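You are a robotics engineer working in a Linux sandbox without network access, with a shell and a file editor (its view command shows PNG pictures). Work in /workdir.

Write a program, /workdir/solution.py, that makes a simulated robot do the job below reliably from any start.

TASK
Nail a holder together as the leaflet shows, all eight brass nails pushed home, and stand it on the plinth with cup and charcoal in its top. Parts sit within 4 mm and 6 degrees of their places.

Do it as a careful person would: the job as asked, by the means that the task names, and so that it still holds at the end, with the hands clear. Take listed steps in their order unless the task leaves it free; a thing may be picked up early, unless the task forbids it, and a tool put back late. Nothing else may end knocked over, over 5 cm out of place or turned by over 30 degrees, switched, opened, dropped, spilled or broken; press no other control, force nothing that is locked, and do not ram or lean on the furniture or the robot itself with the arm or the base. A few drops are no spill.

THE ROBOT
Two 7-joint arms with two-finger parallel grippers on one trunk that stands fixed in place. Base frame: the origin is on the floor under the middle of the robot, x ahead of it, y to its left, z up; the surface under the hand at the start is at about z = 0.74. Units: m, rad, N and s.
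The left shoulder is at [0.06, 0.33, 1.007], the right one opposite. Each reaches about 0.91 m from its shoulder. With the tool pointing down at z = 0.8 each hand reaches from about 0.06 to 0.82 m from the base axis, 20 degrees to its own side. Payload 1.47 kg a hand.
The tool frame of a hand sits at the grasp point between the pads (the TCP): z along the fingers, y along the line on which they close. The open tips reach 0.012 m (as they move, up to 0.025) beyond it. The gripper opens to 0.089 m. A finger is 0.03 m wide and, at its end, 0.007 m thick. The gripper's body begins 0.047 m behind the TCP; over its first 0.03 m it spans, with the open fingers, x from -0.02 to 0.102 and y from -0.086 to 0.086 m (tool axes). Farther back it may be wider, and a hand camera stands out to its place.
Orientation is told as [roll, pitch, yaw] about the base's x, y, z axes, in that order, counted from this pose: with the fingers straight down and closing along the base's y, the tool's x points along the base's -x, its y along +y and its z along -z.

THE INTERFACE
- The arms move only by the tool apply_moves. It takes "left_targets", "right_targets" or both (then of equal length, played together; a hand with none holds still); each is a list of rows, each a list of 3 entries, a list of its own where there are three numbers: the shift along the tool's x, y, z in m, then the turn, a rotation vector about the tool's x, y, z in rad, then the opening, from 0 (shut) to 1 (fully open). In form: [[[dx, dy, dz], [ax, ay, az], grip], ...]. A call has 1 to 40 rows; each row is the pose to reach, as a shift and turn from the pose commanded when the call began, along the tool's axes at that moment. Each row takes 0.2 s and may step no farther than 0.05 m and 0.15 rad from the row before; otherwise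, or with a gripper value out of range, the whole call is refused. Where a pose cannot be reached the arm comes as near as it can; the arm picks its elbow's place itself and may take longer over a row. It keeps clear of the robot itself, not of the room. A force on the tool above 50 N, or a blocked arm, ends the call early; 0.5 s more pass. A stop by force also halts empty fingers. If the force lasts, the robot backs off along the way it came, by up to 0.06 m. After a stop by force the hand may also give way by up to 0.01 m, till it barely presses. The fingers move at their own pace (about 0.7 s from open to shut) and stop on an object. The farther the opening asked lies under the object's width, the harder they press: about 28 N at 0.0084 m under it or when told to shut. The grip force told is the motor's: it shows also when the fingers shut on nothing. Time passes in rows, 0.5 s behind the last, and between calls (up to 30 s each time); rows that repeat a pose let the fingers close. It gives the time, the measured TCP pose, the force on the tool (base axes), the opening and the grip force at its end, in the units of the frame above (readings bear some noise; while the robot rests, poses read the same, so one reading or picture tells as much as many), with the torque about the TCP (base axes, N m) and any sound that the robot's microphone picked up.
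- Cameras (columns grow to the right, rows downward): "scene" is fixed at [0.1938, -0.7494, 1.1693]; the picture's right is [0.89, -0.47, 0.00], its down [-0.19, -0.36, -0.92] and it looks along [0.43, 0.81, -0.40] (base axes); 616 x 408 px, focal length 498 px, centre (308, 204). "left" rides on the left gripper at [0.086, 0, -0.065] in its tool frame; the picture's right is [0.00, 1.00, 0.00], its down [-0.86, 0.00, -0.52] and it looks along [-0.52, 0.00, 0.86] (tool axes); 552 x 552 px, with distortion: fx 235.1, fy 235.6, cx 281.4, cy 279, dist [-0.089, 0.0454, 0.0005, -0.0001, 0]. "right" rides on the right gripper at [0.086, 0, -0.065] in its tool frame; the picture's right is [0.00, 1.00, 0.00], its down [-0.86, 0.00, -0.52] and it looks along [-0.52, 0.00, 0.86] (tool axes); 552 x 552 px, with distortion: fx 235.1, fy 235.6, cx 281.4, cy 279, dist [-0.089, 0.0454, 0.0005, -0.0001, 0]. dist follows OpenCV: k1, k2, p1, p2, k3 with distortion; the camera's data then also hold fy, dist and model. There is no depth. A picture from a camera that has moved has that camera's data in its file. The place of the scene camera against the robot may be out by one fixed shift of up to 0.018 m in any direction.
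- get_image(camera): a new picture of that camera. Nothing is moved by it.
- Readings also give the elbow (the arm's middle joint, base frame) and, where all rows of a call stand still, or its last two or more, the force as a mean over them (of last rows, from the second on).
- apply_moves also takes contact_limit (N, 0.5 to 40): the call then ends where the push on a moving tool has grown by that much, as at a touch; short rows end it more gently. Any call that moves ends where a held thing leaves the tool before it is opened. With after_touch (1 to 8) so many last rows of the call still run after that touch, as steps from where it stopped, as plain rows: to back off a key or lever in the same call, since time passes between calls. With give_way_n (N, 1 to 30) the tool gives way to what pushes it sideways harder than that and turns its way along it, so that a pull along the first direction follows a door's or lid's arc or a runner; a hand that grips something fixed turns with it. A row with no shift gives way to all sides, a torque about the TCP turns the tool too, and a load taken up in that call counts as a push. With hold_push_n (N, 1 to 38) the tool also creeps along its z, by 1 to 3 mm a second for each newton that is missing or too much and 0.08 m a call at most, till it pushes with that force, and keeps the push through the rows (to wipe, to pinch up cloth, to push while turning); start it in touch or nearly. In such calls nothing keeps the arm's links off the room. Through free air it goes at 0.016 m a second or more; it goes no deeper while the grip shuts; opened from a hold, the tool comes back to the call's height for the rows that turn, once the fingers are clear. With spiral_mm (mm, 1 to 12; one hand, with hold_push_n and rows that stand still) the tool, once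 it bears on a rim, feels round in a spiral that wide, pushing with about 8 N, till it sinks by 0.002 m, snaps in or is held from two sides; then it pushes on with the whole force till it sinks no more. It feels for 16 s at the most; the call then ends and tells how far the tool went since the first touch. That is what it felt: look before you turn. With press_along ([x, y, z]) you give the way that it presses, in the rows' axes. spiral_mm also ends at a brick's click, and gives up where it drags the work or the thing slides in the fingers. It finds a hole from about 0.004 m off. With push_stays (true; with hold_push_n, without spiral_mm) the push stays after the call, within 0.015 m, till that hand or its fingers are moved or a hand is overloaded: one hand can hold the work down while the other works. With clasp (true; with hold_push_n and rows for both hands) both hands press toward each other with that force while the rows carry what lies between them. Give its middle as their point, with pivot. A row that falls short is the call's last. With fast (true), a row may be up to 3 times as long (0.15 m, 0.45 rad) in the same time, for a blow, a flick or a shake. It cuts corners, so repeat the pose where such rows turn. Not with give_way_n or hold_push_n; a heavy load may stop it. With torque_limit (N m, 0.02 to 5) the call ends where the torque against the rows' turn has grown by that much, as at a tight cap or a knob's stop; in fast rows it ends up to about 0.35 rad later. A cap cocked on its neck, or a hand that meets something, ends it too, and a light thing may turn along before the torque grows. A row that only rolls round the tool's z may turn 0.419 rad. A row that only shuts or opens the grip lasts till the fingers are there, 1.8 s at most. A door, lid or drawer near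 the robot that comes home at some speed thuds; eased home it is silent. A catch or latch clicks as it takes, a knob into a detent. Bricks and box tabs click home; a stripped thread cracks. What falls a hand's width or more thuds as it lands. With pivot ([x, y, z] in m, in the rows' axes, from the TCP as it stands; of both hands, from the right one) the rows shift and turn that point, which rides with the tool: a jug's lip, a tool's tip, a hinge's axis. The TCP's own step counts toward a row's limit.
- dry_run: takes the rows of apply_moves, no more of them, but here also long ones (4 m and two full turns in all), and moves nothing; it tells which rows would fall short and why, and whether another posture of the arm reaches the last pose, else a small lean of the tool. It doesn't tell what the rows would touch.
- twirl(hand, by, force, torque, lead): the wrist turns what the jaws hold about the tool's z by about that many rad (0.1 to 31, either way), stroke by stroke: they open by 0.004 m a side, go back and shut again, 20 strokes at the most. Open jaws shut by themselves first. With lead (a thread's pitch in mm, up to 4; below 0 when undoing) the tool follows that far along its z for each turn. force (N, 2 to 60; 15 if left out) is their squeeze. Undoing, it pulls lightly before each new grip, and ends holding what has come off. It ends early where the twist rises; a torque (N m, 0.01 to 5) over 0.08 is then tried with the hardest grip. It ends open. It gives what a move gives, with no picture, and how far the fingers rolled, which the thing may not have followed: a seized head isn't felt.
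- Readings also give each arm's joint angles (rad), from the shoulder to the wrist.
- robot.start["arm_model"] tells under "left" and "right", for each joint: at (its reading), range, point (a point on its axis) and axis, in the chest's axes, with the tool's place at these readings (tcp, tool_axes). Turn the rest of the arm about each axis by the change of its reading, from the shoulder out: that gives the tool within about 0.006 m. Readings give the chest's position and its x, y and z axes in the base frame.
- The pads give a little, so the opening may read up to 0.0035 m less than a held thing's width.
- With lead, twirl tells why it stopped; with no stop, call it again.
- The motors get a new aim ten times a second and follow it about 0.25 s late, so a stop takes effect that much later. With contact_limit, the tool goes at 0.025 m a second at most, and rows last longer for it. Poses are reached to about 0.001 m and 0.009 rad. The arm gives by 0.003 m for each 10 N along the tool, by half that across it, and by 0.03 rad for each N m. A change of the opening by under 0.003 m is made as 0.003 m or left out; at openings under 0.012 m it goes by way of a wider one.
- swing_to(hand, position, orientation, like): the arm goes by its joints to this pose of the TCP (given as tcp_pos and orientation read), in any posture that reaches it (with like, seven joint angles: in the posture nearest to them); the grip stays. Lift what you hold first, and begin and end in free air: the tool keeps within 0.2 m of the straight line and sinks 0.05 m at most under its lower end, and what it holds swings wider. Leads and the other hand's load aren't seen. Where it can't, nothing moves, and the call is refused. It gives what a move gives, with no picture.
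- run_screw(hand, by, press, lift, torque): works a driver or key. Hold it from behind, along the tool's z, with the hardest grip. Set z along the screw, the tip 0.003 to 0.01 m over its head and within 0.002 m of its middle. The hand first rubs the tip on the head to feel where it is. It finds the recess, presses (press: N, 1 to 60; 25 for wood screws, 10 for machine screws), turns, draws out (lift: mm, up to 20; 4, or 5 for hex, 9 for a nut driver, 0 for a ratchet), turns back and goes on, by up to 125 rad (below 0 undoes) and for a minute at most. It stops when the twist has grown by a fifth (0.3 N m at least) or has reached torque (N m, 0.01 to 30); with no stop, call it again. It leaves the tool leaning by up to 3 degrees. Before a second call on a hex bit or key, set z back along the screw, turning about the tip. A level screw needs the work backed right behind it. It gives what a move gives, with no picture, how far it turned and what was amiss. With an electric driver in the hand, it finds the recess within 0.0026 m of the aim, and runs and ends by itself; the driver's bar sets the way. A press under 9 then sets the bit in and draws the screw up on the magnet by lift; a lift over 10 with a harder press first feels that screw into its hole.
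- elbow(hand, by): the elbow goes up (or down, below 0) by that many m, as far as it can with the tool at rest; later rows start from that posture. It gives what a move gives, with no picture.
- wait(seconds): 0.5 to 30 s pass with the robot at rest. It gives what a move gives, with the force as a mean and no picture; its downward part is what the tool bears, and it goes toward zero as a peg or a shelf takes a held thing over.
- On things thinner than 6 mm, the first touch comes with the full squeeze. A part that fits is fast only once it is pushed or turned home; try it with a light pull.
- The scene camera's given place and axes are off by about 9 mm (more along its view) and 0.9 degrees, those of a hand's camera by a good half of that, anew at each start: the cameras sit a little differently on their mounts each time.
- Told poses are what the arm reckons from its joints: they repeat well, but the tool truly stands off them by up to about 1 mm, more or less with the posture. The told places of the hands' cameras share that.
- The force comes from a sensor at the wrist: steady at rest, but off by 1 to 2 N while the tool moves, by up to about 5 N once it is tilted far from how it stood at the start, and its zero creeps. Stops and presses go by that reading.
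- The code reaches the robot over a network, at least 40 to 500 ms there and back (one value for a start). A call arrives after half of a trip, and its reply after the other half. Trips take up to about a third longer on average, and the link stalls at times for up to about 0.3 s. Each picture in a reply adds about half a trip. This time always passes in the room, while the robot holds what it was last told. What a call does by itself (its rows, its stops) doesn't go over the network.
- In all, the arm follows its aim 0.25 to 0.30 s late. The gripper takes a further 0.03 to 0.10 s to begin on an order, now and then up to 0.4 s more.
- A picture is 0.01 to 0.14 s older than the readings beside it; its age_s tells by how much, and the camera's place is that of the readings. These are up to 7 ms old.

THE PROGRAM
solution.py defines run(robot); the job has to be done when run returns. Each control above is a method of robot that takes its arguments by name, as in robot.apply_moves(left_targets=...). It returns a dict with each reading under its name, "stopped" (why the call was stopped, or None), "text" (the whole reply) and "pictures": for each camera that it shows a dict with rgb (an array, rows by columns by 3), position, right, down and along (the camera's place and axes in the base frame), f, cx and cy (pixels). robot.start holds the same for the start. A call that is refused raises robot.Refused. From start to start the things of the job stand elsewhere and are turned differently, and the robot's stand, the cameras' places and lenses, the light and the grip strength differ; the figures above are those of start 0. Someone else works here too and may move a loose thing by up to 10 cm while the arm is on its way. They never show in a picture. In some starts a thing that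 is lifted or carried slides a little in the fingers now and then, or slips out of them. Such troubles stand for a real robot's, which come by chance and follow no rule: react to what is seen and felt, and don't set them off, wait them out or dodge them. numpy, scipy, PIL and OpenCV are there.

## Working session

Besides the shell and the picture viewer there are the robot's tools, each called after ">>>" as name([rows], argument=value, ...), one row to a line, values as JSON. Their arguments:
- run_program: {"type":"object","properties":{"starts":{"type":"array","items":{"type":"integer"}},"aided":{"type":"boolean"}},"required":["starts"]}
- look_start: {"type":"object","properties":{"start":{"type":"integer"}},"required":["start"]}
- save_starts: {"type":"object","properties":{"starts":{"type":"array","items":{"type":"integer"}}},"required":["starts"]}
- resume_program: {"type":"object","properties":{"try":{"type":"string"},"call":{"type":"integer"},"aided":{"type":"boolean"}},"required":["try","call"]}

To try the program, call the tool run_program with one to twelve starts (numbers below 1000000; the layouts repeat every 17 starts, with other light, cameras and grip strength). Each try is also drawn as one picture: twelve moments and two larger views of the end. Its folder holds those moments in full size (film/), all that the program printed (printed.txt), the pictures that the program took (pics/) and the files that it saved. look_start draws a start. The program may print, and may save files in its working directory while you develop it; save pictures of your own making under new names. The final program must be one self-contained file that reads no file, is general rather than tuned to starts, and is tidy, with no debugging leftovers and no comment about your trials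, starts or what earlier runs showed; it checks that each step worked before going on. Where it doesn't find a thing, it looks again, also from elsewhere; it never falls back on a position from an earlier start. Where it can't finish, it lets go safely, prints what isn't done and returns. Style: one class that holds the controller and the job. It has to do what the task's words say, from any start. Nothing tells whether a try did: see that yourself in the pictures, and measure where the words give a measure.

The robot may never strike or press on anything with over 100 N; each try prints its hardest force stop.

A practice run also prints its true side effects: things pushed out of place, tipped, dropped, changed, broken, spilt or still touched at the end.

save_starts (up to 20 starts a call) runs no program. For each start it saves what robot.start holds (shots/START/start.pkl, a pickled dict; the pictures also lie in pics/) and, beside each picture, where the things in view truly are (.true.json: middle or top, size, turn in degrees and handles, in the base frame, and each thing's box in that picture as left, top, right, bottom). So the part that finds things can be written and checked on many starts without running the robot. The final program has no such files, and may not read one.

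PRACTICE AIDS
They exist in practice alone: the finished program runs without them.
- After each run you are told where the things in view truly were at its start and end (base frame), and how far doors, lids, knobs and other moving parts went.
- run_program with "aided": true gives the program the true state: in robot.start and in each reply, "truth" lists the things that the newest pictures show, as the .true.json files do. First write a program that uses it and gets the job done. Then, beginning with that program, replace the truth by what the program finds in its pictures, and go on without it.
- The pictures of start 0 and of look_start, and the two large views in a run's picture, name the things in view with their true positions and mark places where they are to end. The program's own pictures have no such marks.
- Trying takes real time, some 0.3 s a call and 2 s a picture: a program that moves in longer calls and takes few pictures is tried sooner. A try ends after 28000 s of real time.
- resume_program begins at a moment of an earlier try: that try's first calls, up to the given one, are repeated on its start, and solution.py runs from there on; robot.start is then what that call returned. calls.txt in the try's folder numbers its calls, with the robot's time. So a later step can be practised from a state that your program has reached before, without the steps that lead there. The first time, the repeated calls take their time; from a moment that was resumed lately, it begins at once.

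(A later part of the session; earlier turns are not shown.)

```bash
cd /workdir && cat src/h_handle.py src/i_carry.py
```

```text
    # Choosing hands and grips

    def ways(self, item, poses, grips):
        """The ways in which a hand can hold a thing at any of the (cost, pose) pairs, the best first."""
        ways, others = [], self.others(item.name, "table")
        for grip in grips:
            tools = [pose @ grip.tool for _, pose in poses]
            possible = clearance(tools, grip.opening, [self.things["table"]]) > -MM
            if not possible.any() or clearance([grip.tool], grip.opening, [thing("", item.shape, np.eye(4))])[0] < -MM:
                continue
            for (cost, pose), tool, room in itertools.compress(zip(poses, tools, clearance(tools, grip.opening, others)), possible):
                for hand in OTHER if room > 0.3 * MM else ():
                    crossing = 7 * max(-SIDE[hand] * tool[1, 3] - 0.05, 0)
                    total = cost + grip.cost + squeeze(room) + crossing + self.plan(hand, [shift(z=0.07) @ tool, tool], haste=0)[0]
                    if total < np.inf:
                        ways.append(SimpleNamespace(cost=total, hand=hand, grip=grip, pose=pose))
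        return sorted(ways, key=lambda way: way.cost)

    def rough_grips(self, item):
        """Grips that only serve to shift a thing. For a nail they are bred to fit in where it lies."""
        if item.shape is not NAIL:
            return item.kind.rough

        def fault(numbers):
            if (abs(numbers) > (360, 13, 50, 15)).any():
                return np.inf
            grip = rough_nail_grip(*numbers)
            tool = item.pose @ grip.tool
            beyond = min(overreach(arm, tool) for arm in self.arm.values()) + 0.02
            return grip.cost + squeeze(clearance([tool], grip.opening, near)[0]) + 100 * max(beyond, 0)

        near = [other for other in self.others(item.name, "table") if gaps(item.pose[None, :3, 3], [other])[0] < 0.1 or other.size > 0.1]
        kept = sorted(self.chance.uniform(-1, 1, (700, 4)) * (180, 12, 40, 12), key=fault)[:40]
        for scale in (1, 0.7, 0.5, 0.35, 0.25):
            kept = [min([numbers, *(numbers + self.chance.normal(0, scale, (10, 4)) * (12, 3, 8, 4))], key=fault) for numbers in kept]
        return [rough_nail_grip(*numbers) for numbers in sorted(kept, key=fault)[:16]]

    def choose(self, item, targets, grips, passing=4):
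        """The best way to pick a thing up and the way to hold it at a target: the same grip, or two that allow a handover."""
        def judge(pair):
            pick, put = pair
            giver = hand_at(pick.grip.tool, pick.grip.opening)
            return 0 if pick.hand == put.hand or clearance([put.grip.tool], put.grip.opening, [giver])[0] > MM else np.inf

        picks = [SimpleNamespace(cost=0, hand=hand, grip=item.grip) for hand in OTHER if self.load[hand] is item]
        grips = grips + [pick.grip for pick in picks]
        picks = picks or self.ways(item, [(0, item.pose @ twin) for twin in item.kind.twins], grips)
        puts = self.ways(item, targets, grips) if picks else []
        return self.cheapest([(pick.cost + put.cost + (0 if pick.hand == put.hand else passing), (pick, put))
                              for pick in picks for put in puts if pick.hand != put.hand or pick.grip is put.grip], judge)

    def meeting(self, giver, grip):
        """Where a hand best holds out its load for its partner to take it with a grip."""
        taker, load, jig = OTHER[giver], self.load[giver], self.things["jig"].pose
        relative = load.pose @ grip.tool
        across = unit(relative[:3, 2] - [0, 0, 1]) * SIDE[giver]
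        upright = placed(np.eye(4), -carry(relative, [0, 0, 0.02]))
        upright = turn_between(across, [0, 1, 0]) @ upright
        options = []
        for x, y, z, yaw, roll, pitch in itertools.product((-0.14, -0.06, -0.22), (-0.08, 0.02), (0.1, 0.16, 0.22, 0.28),
                                                           both_ways(25), both_ways(25), range(0, 360, 30)):
            pose = shift(jig[0, 3] + x, y, TABLE_TOP + z) @ turn(z=yaw * DEG) @ turn(x=roll * DEG) @ turn(y=pitch * DEG) @ upright
            pointing = pose[:3, 2] + (pose @ relative)[:3, 2]
            options.append((6 * abs(x + 0.12) + 5 * z + (abs(yaw) + abs(roll)) / 60 + norm(pointing) - pointing @ [0.4, 0, -0.9], pose))

        def judge(pose):
            taking = [pose @ relative @ shift(z=-0.06), pose @ relative]
            if min(clearance([pose], load.width, self.others(), load)[0], clearance(taking, grip.opening, self.others()).min()) < 0.04:
                return np.inf
            return self.plan(giver, [pose, pose @ shift(z=-0.07)], haste=0.01)[0] + self.plan(taker, taking, haste=0.01)[0] - 1

        pose = self.cheapest(options, judge)
        if pose is None:
            raise Trouble(f"the hands can't meet to pass the {load.name}")
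        return pose

    # Taking, passing and putting

    def refit(self, item, views, spread, frame=None):
        """Corrects a thing's pose from the views. Tells whether they show it there."""
        loads = [self.held(hand) for hand, load in self.load.items() if load and load.name != item.name]
        around = solids_of(self.others(item.name, "table") + loads)
        if item.shape is NAIL:
            patches = [patch_of(view, carry(item.pose, NAIL_BALLS[:, :3]), 11 * MM, grown(around, MM)) for view in views]
            steps = itertools.product(*[both_ways(3 * MM, 6 * MM) if far > 5 * MM else [0] for far in spread[:3]])
            guesses = [nudged(item.pose, [*step, 0, 0, 0], frame) for step in steps]
            pose, agreement = fit_nail(patches, guesses, spread, frame)
        else:
            guesses = [nudged(item.pose, [x * MM, 0, 0, 0, 0, 0], item.pose if frame is None else frame) for x in (0, -8, 8)]
            pose, agreement, _ = max((fit_pose(views, item.shape, guess, spread, around, (8, 5, 3, 2, 1.5), frame) for guess in guesses),
                                     key=lambda fit: fit[1])
        self.log("refit", item.name, agreement, pose, "by", (pose[:3, 3] - item.pose[:3, 3]) / MM, rotvec(pose @ inverse(item.pose)) / DEG)  #dev
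        if agreement > 0.45:
            item.pose = pose
        return agreement > 0.45

    def confirm(self, item, views, spread):
        if not self.refit(item, views, spread):
            item.lost = True
            raise Trouble(f"the {item.name} isn't where it was")

    def held(self, hand):
        load = self.load[hand]
        return thing(load.name, load.shape, self.measured(hand) @ load.pose)

    def measure_load(self, hand, views, spread):
        item = self.held(hand)
        if not self.refit(item, views, spread, self.measured(hand) @ shift(z=0.02)):
            raise Trouble(f"the {item.name} isn't to be seen in the {hand} hand")
        self.load[hand].pose = inverse(self.measured(hand)) @ item.pose

    def reach(self, hand, tool, force=5, slack=2.5 * MM):
        """Feels its way to a pose, and goes back if it meets something before."""
        start = self.aim[hand]
        if not self.move(hand, tool, 6 * MM, contact_limit=force) and not close(self.aim[hand], tool, slack, 0.05):
            self.move(hand, start)
            raise Trouble(f"the {hand} hand met something")

    def grasp(self, hand, item, grip):
        width = self.set_fingers(hand, grip.width - 9 * MM)
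        if width < grip.width - 4.5 * MM:
            self.set_fingers(hand, grip.opening)
            raise Trouble(f"the {hand} hand missed the {item.name}")
        pose = inverse(self.measured(hand)) @ item.pose @ grip.tool
        load = self.load[hand] = thing(item.name, item.shape, shift(pose[0, 3], 0, pose[2, 3]) @ inverse(grip.tool))
        load.width, load.grip = width, grip

    def let_go(self, hand):
        load, self.load[hand] = self.load[hand], None
        self.set_fingers(hand, load.grip.opening)

    def take(self, item, way):
        hand, grip = way.hand, way.grip
        item.pose = way.pose
        tool = item.pose @ grip.tool
        self.set_fingers(hand, WIDE_OPEN)
        hover = self.above(hand, tool, 0.04)
        self.make_way(OTHER[hand], hover, tool)
        self.travel(hand, hover, tool)
        self.confirm(item, [self.picture(hand)], LYING)
        tool = item.pose @ grip.tool
        self.opening[hand] = grip.opening
        self.move(hand, placed(tool, np.r_[tool[:2, 3], hover[2, 3]]))
        self.reach(hand, tool)
        self.grasp(hand, item, grip)
        del self.things[item.name]
        self.move(hand, self.above(hand, tool, 0.04), contact_limit=15)

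    def hand_over(self, giver, grip):
        taker, load = OTHER[giver], self.load[giver]
        pose = self.meeting(giver, grip)
        back = grip.tool @ shift(z=-0.02 - 0.45 * load.size)
        self.set_fingers(taker, grip.opening)
        self.make_way(taker, pose)
        self.travel(giver, pose, pose @ shift(z=-0.07))
        item = self.held(giver)
        self.travel(taker, item.pose @ back @ shift(x=-0.05, z=-0.03), item.pose @ grip.tool)
        views = [self.picture(taker)]
        self.move(taker, item.pose @ back)
        self.measure_load(giver, views + [self.picture(taker)], [0.01] * 3 + [0] * 3 if item.shape is NAIL else LOOSE)
        item = self.held(giver)
        self.move(taker, item.pose @ back)
        self.reach(taker, item.pose @ grip.tool)
        self.grasp(taker, item, grip)
        self.let_go(giver)
        self.move(giver, pose @ shift(z=-0.07))

    def fetch(self, item, targets):
        """Gets a thing into a hand so that it can be brought to one of the (cost, pose) targets. Gives the hand and that pose."""
        for _ in range(3):
            ways = self.choose(item, targets, item.kind.grips)
            if ways:
                pick, put = ways
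                self.log("fetch", item.name, pick.hand, pick.cost, put.hand, put.cost, put.pose @ put.grip.tool @ DOWN)  #dev
                if not self.load[pick.hand]:
                    self.take(item, pick)
                if put.hand != pick.hand:
                    self.hand_over(pick.hand, put.grip)
                return put.hand, put.pose
            item = self.set_aside(item)
        raise Trouble(f"there is no way to hold the {item.name}")

    def set_aside(self, item):
        """Lays a thing on a free part of the table that is easy to reach."""
        jig = self.things["jig"].pose
        spots = carry(jig, at_height(ground_grid(TABLE[0] + 0.04, TABLE[1] - 0.04, 0.01), 0.005)).reshape(-1, 3)
        room = gaps(spots, self.others(item.name, "table")) - min(item.size, 0.08)
        costs = np.where(room > 0.015, 15 * norm(spots[:, :2] - (0.42, -0.08)) + 150 * np.maximum(0.04 - room, 0), np.inf)
        targets = []
        while len(targets) < 32 and costs.min() < np.inf:
            spot = spots[costs.argmin()]
            targets += [(costs.min(), shift(*spot[:2], TABLE_TOP) @ turn(z=yaw * DEG) @ item.kind.rests[-1]) for yaw in range(0, 360, 45)]
            costs[norm(spots - spot) < 0.07] = np.inf
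        ways = self.choose(item, targets, self.rough_grips(item) if item.name in self.things else [], np.inf)
        if not ways:
            raise Trouble(f"there is no way to shift the {item.name}")
        pick, put = ways
        self.log("aside", item.name, pick.hand, pick.cost, put.cost, put.pose)  #dev
        if not self.load[pick.hand]:
            self.take(item, pick)
        tool = put.pose @ inverse(self.load[put.hand].pose)
        hover = self.above(put.hand, tool, 0.03)
        self.make_way(OTHER[put.hand], hover, tool)
        self.travel(put.hand, hover, tool)
        return self.set_down(put.hand, tool, 5)

    def set_down(self, hand, tool, force):
        load = self.load[hand]
        self.reach(hand, shift(z=-MM) @ tool, force, 4 * MM)
        item = self.note(load.name, load.shape, tool @ load.pose)
        self.let_go(hand)
        self.move(hand, self.above(hand, tool, 0.05))
        self.set_fingers(hand, WIDE_OPEN)
        return item

    def pictures(self, hand, base):
        """Views from both hands, made to agree on a base, and where the first hand sees that base."""
        views = [self.picture(hand), self.picture(OTHER[hand])]
        around = solids_of(self.others(base.name, "table") + [self.held(h) for h in OTHER if self.load[h]])
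        fits = [fit_pose([view], base.shape, base.pose, SLIGHT, around, (10, 7, 5, 3, 2, 1.5)) for view in views]
        self.log("base", base.name, *[x for s in fits for x in (s[1], inverse(base.pose) @ s[0])])  #dev
        if base.kind and max(fits[0][1], fits[1][1]) < 0.45:
            base.lost = True
            raise Trouble(f"the {base.name} isn't where it was")
        own, other = [pose if agreement > 0.45 else base.pose for pose, agreement, _ in fits]
        views[1].camera = own @ inverse(other) @ views[1].camera
        return views, own

    def place(self, name, base, *places):
        """Brings a thing to any of its places on a base."""
        base = self.things[base]
        hand, target = self.fetch(self.things.get(name) or self.load[LEFT] or self.load[RIGHT], [(0, base.pose @ place) for place in places])
        load, place = self.load[hand], inverse(base.pose) @ target
        tool = target @ inverse(load.pose)
        hover = self.above(hand, tool, 0.02)
        self.watch(OTHER[hand], (target[:3, 3] + (hover @ load.pose)[:3, 3]) / 2, 0.12 + load.size, hover, tool)
        self.travel(hand, hover, tool)
        views, seen = self.pictures(hand, base)
        self.measure_load(hand, views, PINCHED if load.width < 0.02 else SPANNED)
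        tool = seen @ place @ inverse(load.pose)
        self.move(hand, placed(tool, np.r_[tool[:2, 3], hover[2, 3] - 5 * MM]))
        item = self.set_down(hand, tool, 12)
        views, seen = self.pictures(hand, base)
        pose, agreement, _ = fit_pose(views, item.shape, seen @ place, SEATED, solids_of(self.others(name, "table")), (4, 3, 2, 1.5))
        self.log("sits", name, agreement, inverse(seen @ place) @ pose)  #dev
        item.pose = pose
        if agreement < 0.6:
            self.confirm(item, views, LOOSE)
        if not close(item.pose, seen @ place, 3 * MM, 4 * DEG):
            raise Trouble(f"the {name} doesn't sit in its place")
```

```bash
cd /workdir && cat src/j_work.py dev/x_all.py dev/hooks.py dev/build.py
```

```text
    # Nailing

    def set_nail(self, name, hole):
        """Sticks a nail through a hole of a keyhole panel into the side panel under it."""
        panel = self.things[name]
        mouth = panel.pose @ shift(*hole) @ OVER
        if not (self.load[LEFT] or self.load[RIGHT] or self.loose_nails()):
            if not self.locate_nails(self.sweep(), *(self.things["jig"].pose[:2, 3] + TABLE)):
                raise Trouble("no more nails are to be seen")
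        nail = self.load[LEFT] or self.load[RIGHT] or min(self.loose_nails(), key=lambda item: (
            gaps(carry(item.pose, [[-0.03, 0, 0]]), self.others(item.name, "table"))[0] + self.chance.uniform(0, 0.02)))
        hand, target = self.fetch(nail, [(1.5 * abs(np.cos(yaw)), mouth @ turn(z=yaw) @ shift(z=-7 * MM)) for yaw in np.arange(0, 360, 30) * DEG])
        load, mouth = self.load[hand], placed(target, mouth[:3, 3])

        def at(depth):
            return mouth @ shift(z=depth * MM - NAIL_LENGTH) @ inverse(load.pose)

        self.watch(OTHER[hand], mouth[:3, 3], 0.12, at(-8), at(16))
        self.travel(hand, at(-25), at(16))
        self.reach(hand, at(-8))
        views, _ = self.pictures(hand, self.things["jig"])
        self.confirm(panel, views, SEATED)
        mouth = placed(mouth, carry(panel.pose, hole))
        (own, darkness), (other, more) = [hole_in(view, mouth) for view in views]
        self.log("hole", (own - mouth[:3, 3]) / MM, darkness, (other - mouth[:3, 3]) / MM, more)  #dev
        if darkness < 0.05:
            raise Trouble("a nail hole isn't to be seen")
        if norm(own - other) < 2 * MM:
            views[1].camera = shift(*own - other) @ views[1].camera
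        mouth = placed(mouth, own)
        self.measure_load(hand, views, [0.01, 0.002, 0.01, 0.01, 0.02, 0])
        self.log("in hand", load.pose)  #dev
        self.move(hand, at(-5))
        if not self.move(hand, at(5), 10 * MM, 0.7 * MM, contact_limit=3) and not close(self.aim[hand], at(5), 2.5 * MM, 0.05):
            self.move(hand, at(-25))
            raise Trouble("a nail missed its hole")
        self.move(hand, at(19), 14 * MM, 0.8 * MM, contact_limit=16)
        self.log("pushed to", (inverse(mouth) @ self.held(hand).pose)[:3, 3] / MM + (0, 0, 20), self.force(hand))  #dev
        if not close(self.measured(hand), at(17), 7 * MM, 0.05):
            self.move(hand, at(-25))
            raise Trouble("a nail doesn't go into the side panel")
        self.let_go(hand)
        self.standing = hand, placed(turn_between(self.aim[hand][:3, 2], mouth[:3, 2]) @ self.aim[hand], own)

    def push_home(self):
        """Presses on the standing nail with the shut finger tips till its head lies on the wood."""
        hand, mouth = self.standing

        def at(height):
            return mouth @ shift(z=-height * MM - tip_reach(0))

        self.move(hand, at(19))
        self.set_fingers(hand, 0)
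        self.move(hand, at(-22), 37 * MM, contact_limit=36)
        height = -(inverse(at(0)) @ self.measured(hand))[2, 3]
        self.log("pressed to", height / MM, self.force(hand))  #dev
        self.move(hand, at(30))
        self.set_fingers(hand, 0.03)  #dev
        self.picture(hand)  #dev
        self.log("TRUE", [(t['centre'], t['tilt'], t['foot_top_z']) for t in self.robot.truth or [] if 'dome' in t['name'] and norm(t['centre'] - mouth[:3, 3]) < 0.02], mouth[:3, 3])  #dev
        if not MM < height < 2 * HEAD_HALF + 2 * MM:
            raise Trouble("a nail doesn't go home")

    def join(self, name, panel, *parts):
        """Takes a nailed panel and the parts under it as one thing from now on."""
        self.note(name, KINDS[name].shape, self.things.pop(panel).pose @ inverse(FACE_PLACE))
        for part in parts:
            del self.things[part]

    # The job

    def recover(self):
        """Gets the hands into free air on their own sides, and finds what is lost."""
        for hand in OTHER:
            if clearance([self.aim[hand]], self.width(hand), self.others(), self.load[hand])[0] < 10 * MM:
                self.move(hand, self.above(hand, self.aim[hand], 0.02), contact_limit=15)
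        for hand in (LEFT, RIGHT, LEFT):
            with contextlib.suppress(Trouble):
                self.make_way(hand, shift(0.45, 0, TABLE_TOP + 0.15) @ DOWN)
        for item in [item for item in self.things.values() if item.lost]:
            if item.shape is NAIL:
                del self.things[item.name]
            else:
                self.find_again(item)

    def persist(self, step, *arguments):
        """Does a step, and again with more variety as long as it runs into trouble."""
        for self.variety in range(TRIES):
            try:
                if self.variety:
                    self.recover()
                return step(*arguments)
            except Trouble:
                self.log("TROUBLE", sys.exc_info()[1])  #dev
                if self.variety == TRIES - 1:
                    raise

    def steps(self):
        def nailing(panel):
            return [step for number, hole in enumerate(HOLES, 1) for step in (
                (f"set nail {number} in {panel}", self.set_nail, panel, hole), (f"push nail {number} of {panel} home", self.push_home))]

        half = turn(z=np.pi)
        return [("find the things", self.survey),
                ("stand side panel 1 in bay A", self.place, "side panel 1", "jig", BAY_A @ SIDE_PLACES[1]),
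                ("stand side panel 2 in bay A", self.place, "side panel 2", "jig", BAY_A @ SIDE_PLACES[0]),
                ("lay keyhole panel 1 on", self.place, "keyhole panel 1", "jig", BAY_A @ FACE_PLACE),
                *nailing("keyhole panel 1"),
                ("", self.join, "trough", "keyhole panel 1", "side panel 1", "side panel 2"),
                ("turn it over into bay B", self.place, "trough", "jig", BAY_B @ OVER),
                ("lay keyhole panel 2 on", self.place, "keyhole panel 2", "jig", BAY_B @ FACE_PLACE),
                *nailing("keyhole panel 2"),
                ("", self.join, "holder", "keyhole panel 2", "trough"),
                ("stand the holder on the plinth", self.place, "holder", "plinth", ON_PLINTH, half @ ON_PLINTH),
                ("hang the cup in the holder", self.place, "cup", "holder", CUP_PLACE, CUP_PLACE @ half),
                ("lay the charcoal in the cup", self.place, "charcoal", "cup", shift(z=MM), shift(z=MM) @ half)]
def run(robot):
    self=_job(robot)
    try:
        self.done=getattr(self,'done',0)
        for name,step,*a in self.steps()[self.done:]:
            self.log('=== STEP',name)
            self.persist(step,*a); self.done+=1; self.save('after '+name)
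        print('ALL DONE')
    except Trouble as e: print('FAILED',name,e)
    except Exception: print(name,_tb.format_exc()[-500:])
    print('real',round(_time.time()-_T0),'cpu',round(_time.process_time()))


import warnings; warnings.simplefilter('ignore')
import pickle as _pk, time as _time, sys, traceback as _tb
np.set_printoptions(suppress=True, linewidth=250)
_LOG = open('log.txt', 'w'); _T0 = _time.time(); _N = [0]
def _fmt(a):
    if isinstance(a, np.ndarray):
        if a.shape == (4, 4): return '<%s %s>' % (_fmt((a[:3, 3] / MM).round(1)), _fmt((Rotation.from_matrix(a[:3, :3]).as_euler('xyz') / DEG).round(1)))
        return '[' + ' '.join('%g' % round(float(x), 4) for x in a.ravel()) + ']'
    if isinstance(a, (float, np.floating)): return '%g' % round(float(a), 4)
    return str(a)
def _log(self, *a):
    _LOG.write('#%d %.0fs ' % (getattr(self.robot, 'n', 0), self.readings['clock']) + ' '.join(_fmt(x) for x in a) + '\n'); _LOG.flush()
def _trace(self, tag, hand):
    r = self.readings; m = self.measured(hand)
    extra = [l for l in r['text'].splitlines() if not l.startswith(('left_', 'right_', 'clock', 'chest', 'left joints', 'right joints'))]
    self.log('  .', tag, hand[0], m @ DOWN, 'e', ((m[:3, 3] - self.aim[hand][:3, 3]) / MM).round(1), 'F', self.force(hand), 'w', round(self.width(hand) / MM, 1), r[hand + '_finger_force'], *(['q', self.joints(hand).round(1)] if tag == 'swing' else []), *[e.replace('the force on the tool changed by as much as was asked; the commanded pose now lies on the row\'s line, as far along as the tool got', 'CONTACT') for e in extra])
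def _keep(self, hand, picture, view):
    p = dict(picture); p.update(cam=hand, name=sys._getframe(2).f_code.co_name + '<' + sys._getframe(3).f_code.co_name, camera=view.camera, tool=view.tool, width=view.width, truth=self.robot.truth, call=self.robot.n, aim=dict(self.aim), widths={h: self.width(h) for h in OTHER},
             things={k: v.pose for k, v in self.things.items()}, load={h: (l.name, l.pose) if l else None for h, l in self.load.items()})
    _pk.dump(p, open('p%03d.pkl' % _N[0], 'wb')); view.n = _N[0]; self.log('  . pic', _N[0], hand[0], p['name']); _N[0] += 1
Job.log, Job.trace, Job.keep = _log, _trace, _keep
class _Spy:
    def __init__(s, robot): s.r = robot; s.start = robot.start; s.Refused = robot.Refused; s.n = 0; s.truth = None
    def __getattr__(s, name):
        def call(**k):
            out = getattr(s.r, name)(**k)
            s.n += 1
            if name == 'get_image': s.truth = out.get('truth')
            return out
        return call
import io as _io, base64 as _b64
def _named():
    d = {k: v for k, v in globals().items() if isinstance(v, SimpleNamespace) and k.isupper()}
    for k, v in KINDS.items():
        d['kind ' + k] = v
        for i, g in enumerate(v.grips): d['grip %s %d' % (k, i)] = g
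    return d
def _save(self, label):
    ids = {id(v): k for k, v in _named().items()}
    class P(_pk.Pickler):
        def persistent_id(s, o): return ids.get(id(o))
    with open('state%04d.pkl' % self.robot.n, 'wb') as f: P(f).dump({k: v for k, v in vars(self).items() if k != 'robot'})
    self.log('=== STATE', self.robot.n, label)
def _restore(self, text, n):
    names = _named()
    class U(_pk.Unpickler):
        def persistent_load(s, k): return names[k]
    vars(self).update(U(_io.BytesIO(_b64.b64decode(text))).load()); self.robot.n = n
Job.save = _save
def _job(robot):
    if '_STATE' not in globals(): return Job(_Spy(robot))
    self = Job.__new__(Job); self.robot = _Spy(robot); _restore(self, *_STATE); return self
import glob,sys,base64
src=''.join(open(f).read() for f in sorted(glob.glob('/workdir/src/[a-z]_*.py')))
if len(sys.argv)>1 and sys.argv[1]=='final':
    src=''.join(l for l in src.splitlines(True) if not l.rstrip().endswith('#dev'))
else:
    src+=open('/workdir/dev/hooks.py').read()
    for f in sys.argv[1:]:
        if f.endswith('.pkl'): src+='_STATE = (%r, %d)\n'%(base64.b64encode(open(f,'rb').read()).decode(),int(f[-8:-4]))
        else: src+=open(f).read()
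open('/workdir/solution.py','w').write(src); compile(src,'solution.py','exec'); print('built',len(src.splitlines()))
```

```bash
cd /workdir && cat dev/lib.py dev/ov.py dev/t_ho.py dev/t_held.py dev/t_route.py dev/L; ls runs | tail -30; df -h . | tail -1
```

```text
import glob,pickle,sys,time,os
for f in sorted(glob.glob('/workdir/src/[a-z]_*.py')): pass
exec(''.join(open(f).read() for f in sorted(glob.glob('/workdir/src/[a-z]_*.py'))))
np.set_printoptions(suppress=True,linewidth=200)
def load(run): return [pickle.load(open(f,'rb')) for f in sorted(glob.glob(run+'/p[0-9]*.pkl'))]
def overlay(view,items,S=600,pad=15,gamma=0.7,others=(),window=None,spacing=2*MM):
    uv=[]; sol=sum((solids_at(s,p) for s,p in items),[])+list(others)
    for s,p in items:
        sm=edge_samples(s,spacing); i=visible_edges(view,sm,p,sol); uv.append(project(view,carry(p,sm.points[i])))
    uv=np.vstack(uv) if uv else np.zeros((0,2))
    if window is not None: c=np.array(window[:2]); h=window[2]
    elif len(uv): c=(uv.min(0)+uv.max(0))/2; h=(uv.max(0)-uv.min(0)).max()/2+pad
    else: c=np.array([276,276]); h=276
    k=S/(2*h); im=cv2.warpAffine((255*(view.rgb[:,:,::-1]/255.)**gamma).astype(np.uint8),np.array([[k,0,-(c[0]-h)*k],[0,k,-(c[1]-h)*k]]),(S,S),flags=cv2.INTER_CUBIC)
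    for q in (uv-c+h)*k: cv2.circle(im,(int(q[0]*8),int(q[1]*8)),7,(255,255,0),-1,cv2.LINE_AA,3)
    return im
def sheet(ims,cols,name='tmp/m.png',labels=None):
    ims=[np.ascontiguousarray(i) for i in ims]
    if labels is not None:
        for i,l in zip(ims,labels): cv2.putText(i,str(l),(4,16),0,0.5,(0,255,255),1,cv2.LINE_AA)
    H=max(i.shape[0] for i in ims); W=max(i.shape[1] for i in ims)
    ims=[cv2.copyMakeBorder(i,0,H-i.shape[0],0,W-i.shape[1],0) for i in ims]
    while len(ims)%cols: ims.append(np.zeros_like(ims[0]))
    cv2.imwrite('/workdir/'+name,np.vstack([np.hstack(ims[i:i+cols]) for i in range(0,len(ims),cols)]))
def shapefit(make,par,pose,views,spread,mount=None,reaches=(5,4,3,2,2,1.5,1.5),perview=False,others=(),pspread=3.0):
    names=list(par); p0=np.array([par[n] for n in names],float); n=len(names)
    base=make(**par); sm=edge_samples(base,2*MM); E=base.edges[sm.edge]
    sp=np.r_[spread,[pspread*MM]*n,[0.005]*3+[0.01]*3 if mount is not None else [1e-7]*6,([0.0003]*3+[0.001]*3)*len(views) if perview else []]
    x=np.zeros(len(sp)); cams=[v.camera.copy() for v in views]; cache={}
    def shp(x):
        key=x[6:6+n].tobytes()
        if key not in cache: cache[key]=make(**dict(zip(names,p0+x[6:6+n]/MM)))
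        return cache[key]
    def pts(x):
        C=shp(x).corners; return carry(pose@nudge(x),C[E[:,0]]*(1-sm.part)+C[E[:,1]]*sm.part)
    def cam(x,k): return cams[k]@nudge(x[6+n:12+n])@(nudge(x[12+n+6*k:]) if perview else np.eye(4))
    for reach in reaches:
        P=pts(x); T=pose@nudge(x); obs=[]; sm.points=carry(inverse(T),P)
        for k,v in enumerate(views):
            v.camera=cam(x,k); i=visible_edges(v,sm,T,solids_at(shp(x),T)+list(others))
            if len(i): obs.append((k,i)+find_edges(v,P[i],sm.along[i]@T[:3,:3].T,reach))
        def mis(x):
            P=pts(x); return np.concatenate([dot(project(views[k],P[i],cam(x,k))-f,a) for k,i,f,a,w in obs])
        w=np.concatenate([o[4] for o in obs]); x=solve(mis,w,sp,reach*0.6,x); r=mis(x)
    print('n',len(r),'score',(w*np.exp(-r*r)).mean().round(3),'med',np.median(abs(r[w>0.5])).round(3))
    for k,v in enumerate(views): v.camera=cam(x,k)
    out={k:round(float(v),2) for k,v in zip(names,p0+x[6:6+n]/MM)}; T=pose@nudge(x)
    print(out,(T[:3,3]/MM).round(1),(rotvec(T)/DEG).round(2)); 
    if mount is not None: print('mount',(x[6+n:12+n]*1000).round(2))
    return out,T
MOUNT = shift(0.0868, 0.0007, -0.0643) @ turn(y=-31.1 * DEG) @ turn(z=90 * DEG)
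def survey_run(s): return sorted(glob.glob('/workdir/runs/00[567]_start%d'%s))[-1]
def all_truth(P):
    out=[]
    for p in P:
        for t in p['truth'] or []:
            if not any(t['name']==u['name'] and norm(np.array(t['centre'])-u['centre'])<0.004 for u in out): out.append(t)
    return out
def view_of(p,corr=None,margin=None):
    v=make_view(p,inverse(p['tool'])@told_camera(p),inverse(told_camera(p))@p['camera'] if corr is None else corr,p['width'],(margin or 2.5)*MM); v.hand=p['cam']
    if 'widths' in p: o=OTHER[v.hand]; v.partner=solids_of([hand_at(p['aim'][o],p['widths'][o])])
    return v
def survey(s):
    P=load(survey_run(s)); C=pickle.load(open('/workdir/tmp/cal.pkl','rb'))[s]
    return [view_of(p,C[p['cam']][1]) for p in P],C[LEFT][0],all_truth(P)
def true_things(T,J):
    o=[('jig',JIG,J)]
    for t in T:
        c=t['centre']; B=shift(c[0],c[1],0.74); y=t.get('yaw',0)*DEG; n=t['name']
        if n=='small plinth': o.append(('plinth',PLINTH,B@turn(z=y)))
        if n=='tin cup': o.append(('cup',CUP,B@turn(z=y)))
        if n=='charcoal tablet': o.append(('charcoal',CHARCOAL,B))
        if n=='nail block': o.append(('nail block',NAIL_BLOCK,B@turn(z=y+np.pi/2)))
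        if n=='slotted block': o.append(('slotted',SLOTTED_BLOCK,B@turn(z=y)))
        if n=='panel rest': o.append(('rack',RACK,B@turn(z=y+np.pi/2)))
        if n=='leaflet': o.append(('leaflet',LEAFLET,B@turn(z=y+np.pi/2)@shift(-0.0975)))
        if n=='drilled side panel': o.append(('side',SIDE_PANEL,B@turn(z=y+np.pi)@SIDE_REST))
        if n=='drilled keyhole panel': o.append(('face',FACE_PANEL,B@turn(z=y+np.pi)@FACE_REST))
    return o
def known_solids(s,V,J,T):
    O=true_things(T,J)
    if not any(o[0]=='leaflet' for o in O):
        c=J[:2,3]; p=search(V,LEAFLET,shift(z=0.74),c+(0.05,-0.15),c+(0.25,0.15),np.arange(-10,11,2)*DEG,1,5*MM)[0][1]
        O.append(('leaflet',LEAFLET,fit_pose(V,LEAFLET,p,[0.01,0.01,0.001,0.002,0.002,0.1],solids_at(JIG,J))[0]))
    return O,sum((solids_at(o[1],o[2]) for o in O),[])
class _Fake:
    def __init__(s,n): s.start=pickle.load(open('/workdir/shots/%d/start.pkl'%n,'rb'))
def offline_job(s):
    self=Job(_Fake(s)); O=pickle.load(open('/workdir/tmp/O%d.pkl'%s,'rb')); n={}
    SH={'jig':JIG,'plinth':PLINTH,'cup':CUP,'charcoal':CHARCOAL,'nail block':NAIL_BLOCK,'slotted':SLOTTED_BLOCK,'rack':RACK,'leaflet':LEAFLET,'side':SIDE_PANEL,'face':FACE_PANEL}
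    for k,p in O:
        n[k]=n.get(k,0)+1
        self.note({'side':'side panel %d'%n[k],'face':'keyhole panel %d'%n[k],'slotted':'slotted block'}.get(k,k),SH[k],p)
    self.note('borders',BORDERS,self.things['jig'].pose)
    for i,p in enumerate(pickle.load(open('/workdir/tmp/N%d.pkl'%s,'rb'))): self.note('nail %d'%(i+1),NAIL,p)
    return self
Job.log=lambda *a:None
def eul(p): return '%s %s'%((p[:3,3]/MM).round(),(Rotation.from_matrix((p@DOWN)[:3,:3]).as_euler('xyz')/DEG).round())
def restored(path):
    import io
    d = {k: v for k, v in globals().items() if isinstance(v, SimpleNamespace) and k.isupper()}
    for k, v in KINDS.items():
        d['kind ' + k] = v
        for i, g in enumerate(v.grips): d['grip %s %d' % (k, i)] = g
    class U(pickle.Unpickler):
        def persistent_load(s, k): return d[k]
    self = Job.__new__(Job); vars(self).update(U(open(path,'rb')).load()); return self
exec(open('/workdir/dev/lib.py').read())
# ov.py run cols size idx[:name,name][@u,v,h] ...   overlays what the program believed
def shape_of(n):
    k=KINDS.get(n.rstrip(' 0123456789')); return k.shape if k else {'jig':JIG}.get(n)
run=sorted(glob.glob('/workdir/runs/'+sys.argv[1]))[-1]; ims=[]; lab=[]
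for a in sys.argv[4:]:
    win=None
    if '@' in a: a,w=a.split('@'); win=w
    i,_,names=a.partition(':'); p=pickle.load(open('%s/p%03d.pkl'%(run,int(i)),'rb')); v=view_of(p)
    T=dict(p['things']); T.update({l[0]:p['aim'][h]@l[1] for h,l in p['load'].items() if l})
    items=[(shape_of(n),q) for n,q in T.items() if names and any(n.startswith(x) for x in names.split(',')) and shape_of(n)]
    if win and win[0] in 'lr':
        c=carry(p['aim'][LEFT if win[0]=='l' else RIGHT],[0,0,0.028]); win=[*project(v,c),float(win[1:])*MM/norm(c-v.camera[:3,3])*v.focal[0]]
    elif win: win=list(map(float,win.split(',')))
    ims.append(overlay(v,items,int(sys.argv[3]),window=win,gamma=float(os.environ.get('G',0.8)))); lab.append(i+' '+p['cam'][0]+' '+p['name'])
sheet(ims,int(sys.argv[2]),labels=lab)
exec(open('/workdir/dev/lib.py').read())
for run in sorted(glob.glob('/workdir/runs/'+sys.argv[1])):
    P=load(run); i=0
    while i<len(P)-1:
        p=P[i]; g=OTHER[p['cam']]
        if not(p['name'].startswith('hand_over') and 'nail' in p['load'][g][0]): i+=1; continue
        V=[view_of(P[i]),view_of(P[i+1])]; pose=p['aim'][g]@p['load'][g][1]; fr=p['aim'][g]@shift(z=0.02)
        patches=[patch_of(v,carry(pose,NAIL_BALLS[:,:3]),11*MM) for v in V]
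        G=[nudged(pose,[*st,0,0,0],fr) for st in itertools.product(both_ways(3*MM,6*MM),repeat=3)]
        q,a=fit_nail(patches,G,[0.01]*3+[0]*3,fr)
        c=carry(q,[0,0,9*MM]); T=[t for t in P[i+1]['truth']+P[i]['truth'] if 'dome' in t['name'] and norm(t['centre']-c)<0.03]
        R=p['aim'][g][:3,:3]
        print(run[-10:],i,'%.2f'%a,'fit-exp',((q[:3,3]-pose[:3,3])@R/MM).round(1),'true-exp',((T[0]['centre']-carry(pose,[0,0,9*MM]))@R/MM).round(1) if T else None,(T[0]['tilt'],round(np.degrees(np.arccos(abs(pose[2,2]))))) if T else '', 'head x',round(p['load'][g][1][0,3]/MM))
        i+=2
exec(open('/workdir/dev/lib.py').read())
NAMES={'side':'drilled side panel','keyh':'drilled keyhole panel','trou':'drilled keyhole panel'}
for run in sorted(glob.glob('/workdir/runs/'+sys.argv[1])):
    for f in sorted(glob.glob(run+'/p[0-9]*.pkl')):
        p=pickle.load(open(f,'rb')); h=p['cam']
        if not p['load'][h] or 'nail' in p['load'][h][0] or 'place' not in p['name']: continue
        v=view_of(p); name,lp=p['load'][h]; shape=KINDS[name.rstrip(' 12')].shape; pose=v.tool@lp; J=p['things']['jig']
        js,ja,_=fit_pose([v],JIG,J,SLIGHT,solids_at(shape,pose),(10,7,5,3,2,1.5))
        Jt=shift(np.round((J[0,3]-0.0333)/0.05)*0.05+0.0333,np.round((J[1,3]-0.0202)/0.05)*0.05+0.0202,0.74)
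        fr=v.tool@shift(z=0.02); out=''
        for x,z in ((0,0),(-5,0),(5,0),(0,5)):
            q,a,_=fit_pose([v],shape,nudged(pose,[x*MM,0,z*MM,0,0,0],fr),[0.01,0.002,0.01,0.005,0.1,0.03],(),(12,8,5,3,2,1.5),fr)
            w=Jt@inverse(js)@q@(FACE_PLACE if name=='trough' else np.eye(4))
            t=min([t for t in p['truth'] if t['name']==NAMES[name[:4]]],key=lambda t:norm(t['centre']-w[:3,3]))
            out+=' | %.2f %s'%(a,((w[:3,3]-t['centre'])/MM).round(1))+(str((rotvec(inverse(pose)@q)/DEG).round(1)) if x==z==0 else '')
        print(run[-10:],f[-7:-4],name[:4],'%.2f'%ja,out.replace('  ',' '))
exec(open('/workdir/dev/lib.py').read())
self=restored('/workdir/runs/013_start9/state0043.pkl')
item=self.things['side panel 2']; jig=self.things['jig']
print('item',eul(item.pose@DOWN))
for w in self.ways(item,[(0,item.pose)],item.kind.grips)[:8]: print(w.hand,round(w.cost,2),eul(w.pose@w.grip.tool))
pick,put=self.choose(item,[(0,jig.pose@BAY_A@SIDE_PLACES[0])],item.kind.grips)
hand=pick.hand; tool=pick.pose@pick.grip.tool; hover=self.above(hand,tool,0.04)
for h in OTHER: print(h,eul(self.aim[h]),self.joints(h))
c,q=self.plan(hand,[hover,tool]); print(eul(hover),q.round(2))
a=self.joints(hand); parts=np.linspace(0,1,12); poses,_,wr=forward(self.arm[hand],a+parts[:,None]*(q-a))
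for p,r in zip(poses,self.room(hand,poses)): print(eul(p),round(r/MM))
#!/bin/bash
awk -v a=$2 -v b=$3 '{n=substr($1,2)+0; if(n>=a&&n<=b)print}' /workdir/runs/$1/log.txt | sed 's/it found no way there; nothing moved//; s/   \. / /' | sed "s/the force on the tool changed by as much as was asked/CONTACT/; s/; the commanded pose.*//" | cut -c1-${4:-210}
007_start10
007_start11
007_start13
007_start14
007_start15
007_start16
007_start9
008_start9
009_start0
009_start9
010_start0
010_start1
010_start5
010_start9
011_start1
012_start1
013_start0
013_start1
013_start10
013_start3
013_start7
013_start9
014_start0
014_start1
014_start10
014_start13
014_start3
014_start4
014_start7
014_start9
/dev/vda        252G  3.0G   79G   4% /
```

View /workdir/start0/pics/000_scene.png

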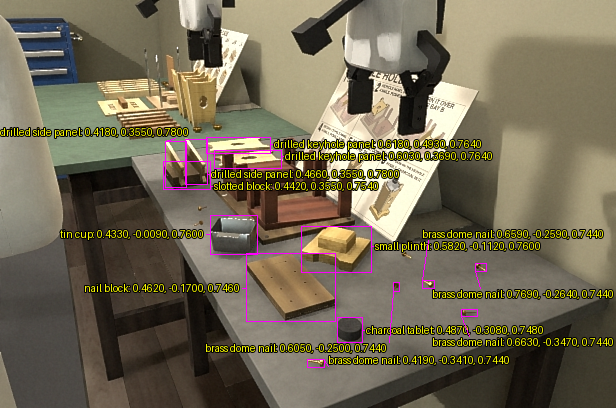

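View /workdir/start0/pics/000_left.png

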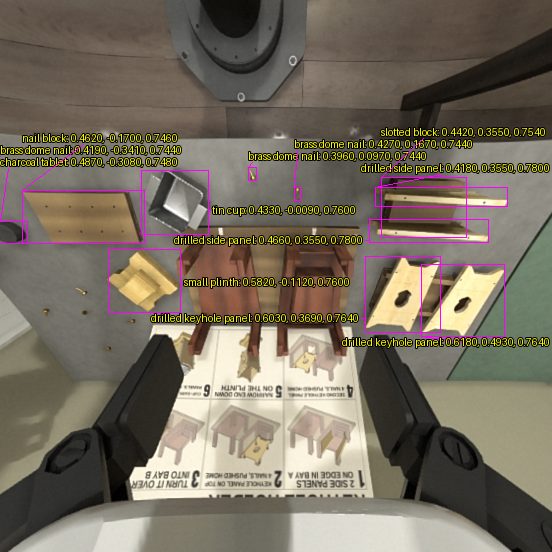

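```bash
cd /workdir && grep -h -E "pressed|pushed|snap" runs/014_start*/log.txt | cut -c1-200 | head -40; grep -n "set nail 2" runs/014_start9/log.txt | head -2
```

```text
#114 225s pushed to [0.9729 -0.7324 13.0265] [-3 1.5 10]
#118 235s   . move l <[532.6 61.5 863.3] [-0.2 3.9 179.8]> e [-0.4 -1.2 26.2] F [-0.6 0.1 2.2] w 0 21.6 heard: snap stopped in row 29 (left hand): CONTACT
#118 235s pressed to 4.1917 [-0.6 0.1 2.2]
#168 332s pushed to [1.0018 -1.062 13.8068] [-1.6 0.6 8.1]
#172 341s   . move l <[530.7 128.1 863.2] [0.2 -3.9 0.1]> e [-1.3 -1.1 25.7] F [-1.8 0.9 3.9] w 0 22.1 heard: snap stopped in row 27 (left hand): CONTACT
#172 341s pressed to 3.7578 [-1.8 0.9 3.9]
#217 428s pushed to [-0.6967 0.6286 14.3205] [-3.5 1.7 7.7]
#221 438s   . move l <[631.5 51.7 869.3] [0 3.8 -179.7]> e [-0.6 -1.5 25.7] F [-0.6 0 2] w 0 22.2 heard: snap stopped in row 31 (left hand): CONTACT
#221 438s pressed to 3.7164 [-0.6 0 2]
#268 529s pushed to [-1.0535 1.4616 12.452] [-2.2 0.1 9.3]
#272 540s   . move l <[631.3 136.6 869.7] [-0.4 3.7 -179.8]> e [-1 -1 26.1] F [-1.5 0.1 3.2] w 0 22.1 heard: snap stopped in row 30 (left hand): CONTACT
#272 540s pressed to 4.073 [-1.5 0.1 3.2]
#137 301s pushed to [0.4282 -1.0088 13.7465] [-3.5 0.6 9.8]
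#141 311s   . move l <[531.3 260.8 863.8] [0.1 3.5 -180]> e [-0.9 -0.4 26] F [-2 0.1 3.6] w 0 21.7 heard: snap stopped in row 26 (left hand): CONTACT
#141 311s pressed to 4.0092 [-2 0.1 3.6]
#112 254s pushed to [0.3294 -0.5914 14.5339] [-1.4 1.2 8]
#116 264s   . move l <[431 60.6 863] [-0.2 3.9 -179.9]> e [-1 -0.8 26.1] F [-0.8 0.2 1.6] w 0 21.9 heard: snap stopped in row 26 (left hand): CONTACT
#116 264s pressed to 4.1252 [-0.8 0.2 1.6]
#151 336s pushed to [0.5616 -1.1474 9.0543] [0.2 0 0.2]
#161 360s pushed to [-0.9825 0.5445 14.1194] [-2.7 1.3 8.5]
#165 370s pressed to 3.8334 [-2.4 1.2 4.9]
#197 432s pushed to [-0.3904 0.2175 13.2959] [-3.6 1.1 10.1]
#201 442s   . move l <[531.1 52.4 869] [0.1 3.7 -179.6]> e [-1.7 -0.4 25.1] F [-1.7 0.2 2.9] w 0 21.6 heard: snap stopped in row 28 (left hand): CONTACT
#201 442s pressed to 3.1942 [-1.7 0.2 2.9]
#233 502s pushed to [0.5278 -0.3774 15.7849] [-2.4 1 7.5]
#237 512s   . move l <[530.8 136.8 869.1] [0.4 3.6 -179.5]> e [-1.3 -0.2 25.6] F [-1.3 0.8 2.9] w 0 22.3 heard: snap stopped in row 27 (left hand): CONTACT
#237 512s pressed to 3.6631 [-1.3 0.8 2.9]
#111 245s pushed to [-0.7484 1.1888 14.3494] [-2.9 0.8 12.7]
#115 255s   . move l <[433 58.5 863.3] [-0.2 3.8 179.9]> e [0.5 -3 25.9] F [-0.5 -0.1 3] w 0 22.7 heard: snap stopped in row 25 (left hand): CONTACT
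#115 255s pressed to 3.8648 [-0.5 -0.1 3]
#147 324s pushed to [-0.652 -1.1494 12.3745] [-1.3 -2.9 10.7]
#151 335s   . move r <[434.5 132.5 864] [-0.4 4 180]> e [0.7 3.4 26.9] F [-1 -1.8 3.3] w 0 22.3 heard: snap stopped in row 31 (right hand): CONTACT
#151 335s pressed to 4.7919 [-1 -1.8 3.3]
#108 230s pushed to [-0.5141 0.7074 14.8736] [-1.8 0.7 8]
#112 240s   . move l <[481.4 110.8 863.3] [-0.5 3.7 179.8]> e [-1.5 -0.9 26.1] F [-0.6 0.7 2] w 0 22.5 heard: snap stopped in row 26 (left hand): CONTACT
#112 240s pressed to 4.1803 [-0.6 0.7 2]
#142 301s pushed to [0.7392 -0.3231 15.3963] [-1.6 -0.4 7.7]
#146 310s   . move l <[482.2 178.9 863.5] [0.1 3.5 179.9]> e [-0.6 -0.2 26] F [-0.4 -0.3 2.9] w 0 21.8 heard: snap stopped in row 26 (left hand): CONTACT
#146 310s pressed to 3.9683 [-0.4 -0.3 2.9]
#179 374s pushed to [0.2861 -0.8802 13.2152] [-3 1 9.6]
176:#115 243s === STEP set nail 2 in keyhole panel 1
214:#143 302s === STATE 143 after set nail 2 in keyhole panel 1
```

```bash
cd /workdir && a=$(grep "STEP set nail 2" runs/014_start9/log.txt | head -1 | cut -d' ' -f1 | tr -d '#'); dev/L 014_start9 $a $((a+38)) 170
```

```text
#115 243s pic 33 l push_home<persist
#115 243s TRUE [([0.483, 0.111, 0.828], 3, [0.817, 0.839])] [0.4831 0.1118 0.8346]
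#115 243s === STATE 115 after push nail 1 of keyhole panel 1 home
#115 243s === STEP set nail 2 in keyhole panel 1
#115 243s fetch nail 5 right 1.9428 left 0.9727 <[482 178.9 863] [0.1 3.6 179.8]>
#116 250s swing r <[343.2 -320.4 805.2] [0 0.1 -81.7]> e [-0.4 -0.7 -0.3] F [-0.1 0 0] w 88.4 0.1 q [-1.2 -1 1.4 2.8 1.2 1.1 -2.5]
#117 250s pic 34 r take<fetch
#117 250s refit nail 5 0.9385 <[340.7 -297.9 744.3] [179.5 90 97.2]> by [0.3263 -0.4818 -0.2333] [0.0072 0.001 -0.6477]
#118 252s move r <[343.7 -320 805.6] [0.1 0.1 -82.3]> e [-0 0.2 0.1] F [-0.2 0.2 0.2] w 8.4 0.1
#119 255s move r <[343.7 -319.8 765.7] [0 0.1 -82.3]> e [-0 0.4 0.4] F [-0.2 0 0.1] w 8.4 0.1
#120 257s move r <[343.7 -319.8 765.8] [0.1 0.1 -82.3]> e [-0 0.4 0.5] F [-0.2 -0.1 0.1] w 2 23.8
#121 259s move r <[344.2 -319.8 805.2] [0.1 0.1 -82.3]> e [0.5 0.4 -0.1] F [-0.1 0 -0.1] w 2 23.8
#122 261s move l <[479.8 111.2 888.5] [-0.5 3.7 179.8]> e [0.2 -0.3 -0.6] F [0.2 0.3 0.1] w 16 0.1
#123 264s swing r <[474 -11.7 898.7] [20.7 43.1 -75.5]> e [0.2 0.3 0.1] F [-0.3 -0.3 0] w 2 23.7 q [0 0.1 0.5 2.3 1.4 0.5 -2.4]
#124 267s swing l <[507.5 76.8 966.5] [-45.1 -14.9 0.1]> e [0 0.7 -0.5] F [0 0.2 0.1] w 16 0.1 q [-0.4 -0.1 0.7 2.3 1.2 0.8 2.5]
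#125 267s pic 35 l hand_over<fetch
#126 269s move l <[464.1 55.3 933.8] [-45.1 -15 -0]> e [-0.5 0.4 0.2] F [-0.2 0 -0.1] w 16 0.1
#127 269s pic 36 l hand_over<fetch
#127 269s refit nail 5 0.832 <[474.3 19.4 899.8] [159.3 43.1 75.5]> by [0.2698 0.5071 0.7886] [0 -0 0]
#128 270s move l <[464.3 55.4 933.9] [-45.1 -14.9 0]> e [-0.8 0.3 -0.4] F [0 0.1 0] w 16 0
#129 273s move l <[470.1 35 914.5] [-45.1 -15 -0]> e [-0.3 0.4 0] F [0.2 0.3 0] w 16 0
#130 274s move l <[470.1 35.1 914.5] [-45.1 -15 -0]> e [-0.3 0.5 0] F [-0.1 0 0.3] w 8.8 27.6
#131 275s move r <[474.1 -12 898.5] [20.7 43.1 -75.5]> e [0.3 -0 -0.1] F [-0.2 -0.2 -0.2] w 8 0
#132 277s move r <[460.6 -61.8 945.8] [20.6 43.1 -75.6]> e [-0.4 -0.4 -0.6] F [-0.1 0 -0.2] w 8 0
#133 278s move r <[460.9 -61.6 946] [20.6 43.1 -75.6]> e [-0.1 -0.2 -0.4] F [0 -0.1 -0.2] w 88.8 0
#134 282s swing r <[463.2 -39.8 1068.7] [-42.9 41.7 -141.4]> e [-0.1 -0.3 -0.4] F [-0.2 -0.2 -0.3] w 88.8 0.1 q [-0.1 -0.1 0.3 2.2 1.1 1.2 -1.2]
#135 283s swing r <[526 0.1 920.1] [-64.9 -0.1 -165.1]> e [-0.1 0.6 -0.3] F [-0.1 -0.2 -0.1] w 88.8 0 q [0.1 0.5 0.2 1.9 1.2 1.2 -0.7]
#136 288s swing l <[480 179.4 901.1] [0 3.5 179.9]> e [0.2 0.4 -0.2] F [0.1 0.4 0.3] w 8.8 28 q [0.2 -0 0.2 2.3 -0 0.8 0.4]
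#137 290s move l <[480.2 179.4 884.3] [0 3.5 179.9]> e [-0.7 0.4 -0.1] F [0.3 0.1 0.2] w 8.8 28.3
#138 290s pic 37 l pictures<set_nail
#139 290s pic 38 r pictures<set_nail
#139 290s base jig 0.7882 <[-0.2 0.1 0.2] [0.1 -0 0]> 0.7359 <[0.1 -0.4 -0.3] [-0 -0.1 -0]>
#139 290s refit keyhole panel 1 0.8043 <[533.4 145.2 834.3] [0.3 -3.7 -0.1]> by [-0.3961 0.2386 0.3407] [0.3946 -0.0758 0.1402]
#139 290s hole [-0.299 0.1011 -0.019] 0.3364 [-0.9913 1.7038 -0.0665] 0.0238
#139 290s refit nail 5 0.7186 <[482 179.1 863] [-176.7 -0 -90.1]> by [0.6783 -0.3342 0.6222] [-0.0395 0.1784 -0.0024]
#139 290s in hand <[0.5 0.3 21.4] [-0.2 0 90]>
#140 292s move l <[479.7 180.2 881.1] [0 3.6 179.9]> e [0.1 0.7 -0.1] F [0.4 0.2 0.3] w 8.8 27.5
#141 296s move l <[479.8 179.9 871.5] [0 3.6 179.9]> e [-0.4 0.4 0.2] F [0.2 0.3 1.4] w 8.8 27.7
#142 301s move l <[481.1 178.7 860.9] [0.1 3.9 179.9]> e [0 -0.8 3.6] F [-1.6 -0.4 7.7] w 8.8 27.9
#142 301s pushed to [0.7392 -0.3231 15.3963] [-1.6 -0.4 7.7]
#143 302s move l <[480.9 178.9 860.5] [0.1 3.9 180]> e [-0.2 -0.6 3.2] F [0.1 0.3 0.3] w 15.6 0.1
#143 302s === STATE 143 after set nail 2 in keyhole panel 1
#143 302s === STEP push nail 2 of keyhole panel 1 home
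#144 304s move l <[480.1 179.6 878.3] [0.1 3.5 179.9]> e [-0.2 0.4 -0.1] F [0.1 0.2 -0.3] w 15.6 0
#145 305s move l <[480.2 179.5 878.3] [0.1 3.5 179.9]> e [-0.1 0.3 -0.1] F [0 0.3 0.1] w 0 22.9
#146 310s move l <[482.2 178.9 863.5] [0.1 3.5 179.9]> e [-0.6 -0.2 26] F [-0.4 -0.3 2.9] w 0 21.8 heard: snap stopped in row 26 (left hand): CONTACT
#146 310s pressed to 3.9683 [-0.4 -0.3 2.9]
#147 312s move l <[479.4 179.4 888.8] [0.1 3.5 179.9]> e [-0.2 0.2 -0.6] F [0.2 0.3 0] w 0 23
#148 313s move l <[479.7 179.1 888.7] [0.1 3.5 179.9]> e [0.1 -0.1 -0.7] F [0 0.1 0] w 30 0.1
#149 313s pic 39 l push_home<persist
#149 313s TRUE [([0.483, 0.179, 0.828], 3, [0.817, 0.839])] [0.483 0.1791 0.835]
#149 313s === STATE 149 after push nail 2 of keyhole panel 1 home
#149 313s === STEP set nail 3 in keyhole panel 1
#149 313s fetch nail 8 right 0.0289 left 0.9628 <[581.1 103 869.5] [-0.3 3.7 179.9]>
#150 319s swing r <[519.1 -144.7 872.1] [-29.5 0 -156.9]> e [-0.2 -0.4 -0.1] F [0.1 0 -0.1] w 88.8 0.2 q [0.1 0.3 0.1 2 0.6 1.1 -0.6]
#151 320s swing r <[537.5 -271.6 805.5] [-0.2 0 -142.8]> e [-0.5 -0.3 0] F [-0.3 0.3 -0.2] w 88.8 0.1 q [0.1 0.3 -0 2.2 0 0.7 -0.5]
#152 320s pic 40 r take<fetch
#152 320s refit nail 8 0.9262 <[520 -285.5 744.9] [-5.7 90 31.8]> by [0.0417 -0.6061 0.3636] [0.0012 -0.002 0.5276]
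#153 322s move r <[538.3 -272.1 805.6] [0 0.1 -142.6]> e [0.4 -0.4 0.1] F [-0.1 0.1 -0.1] w 7.6 0.1
```

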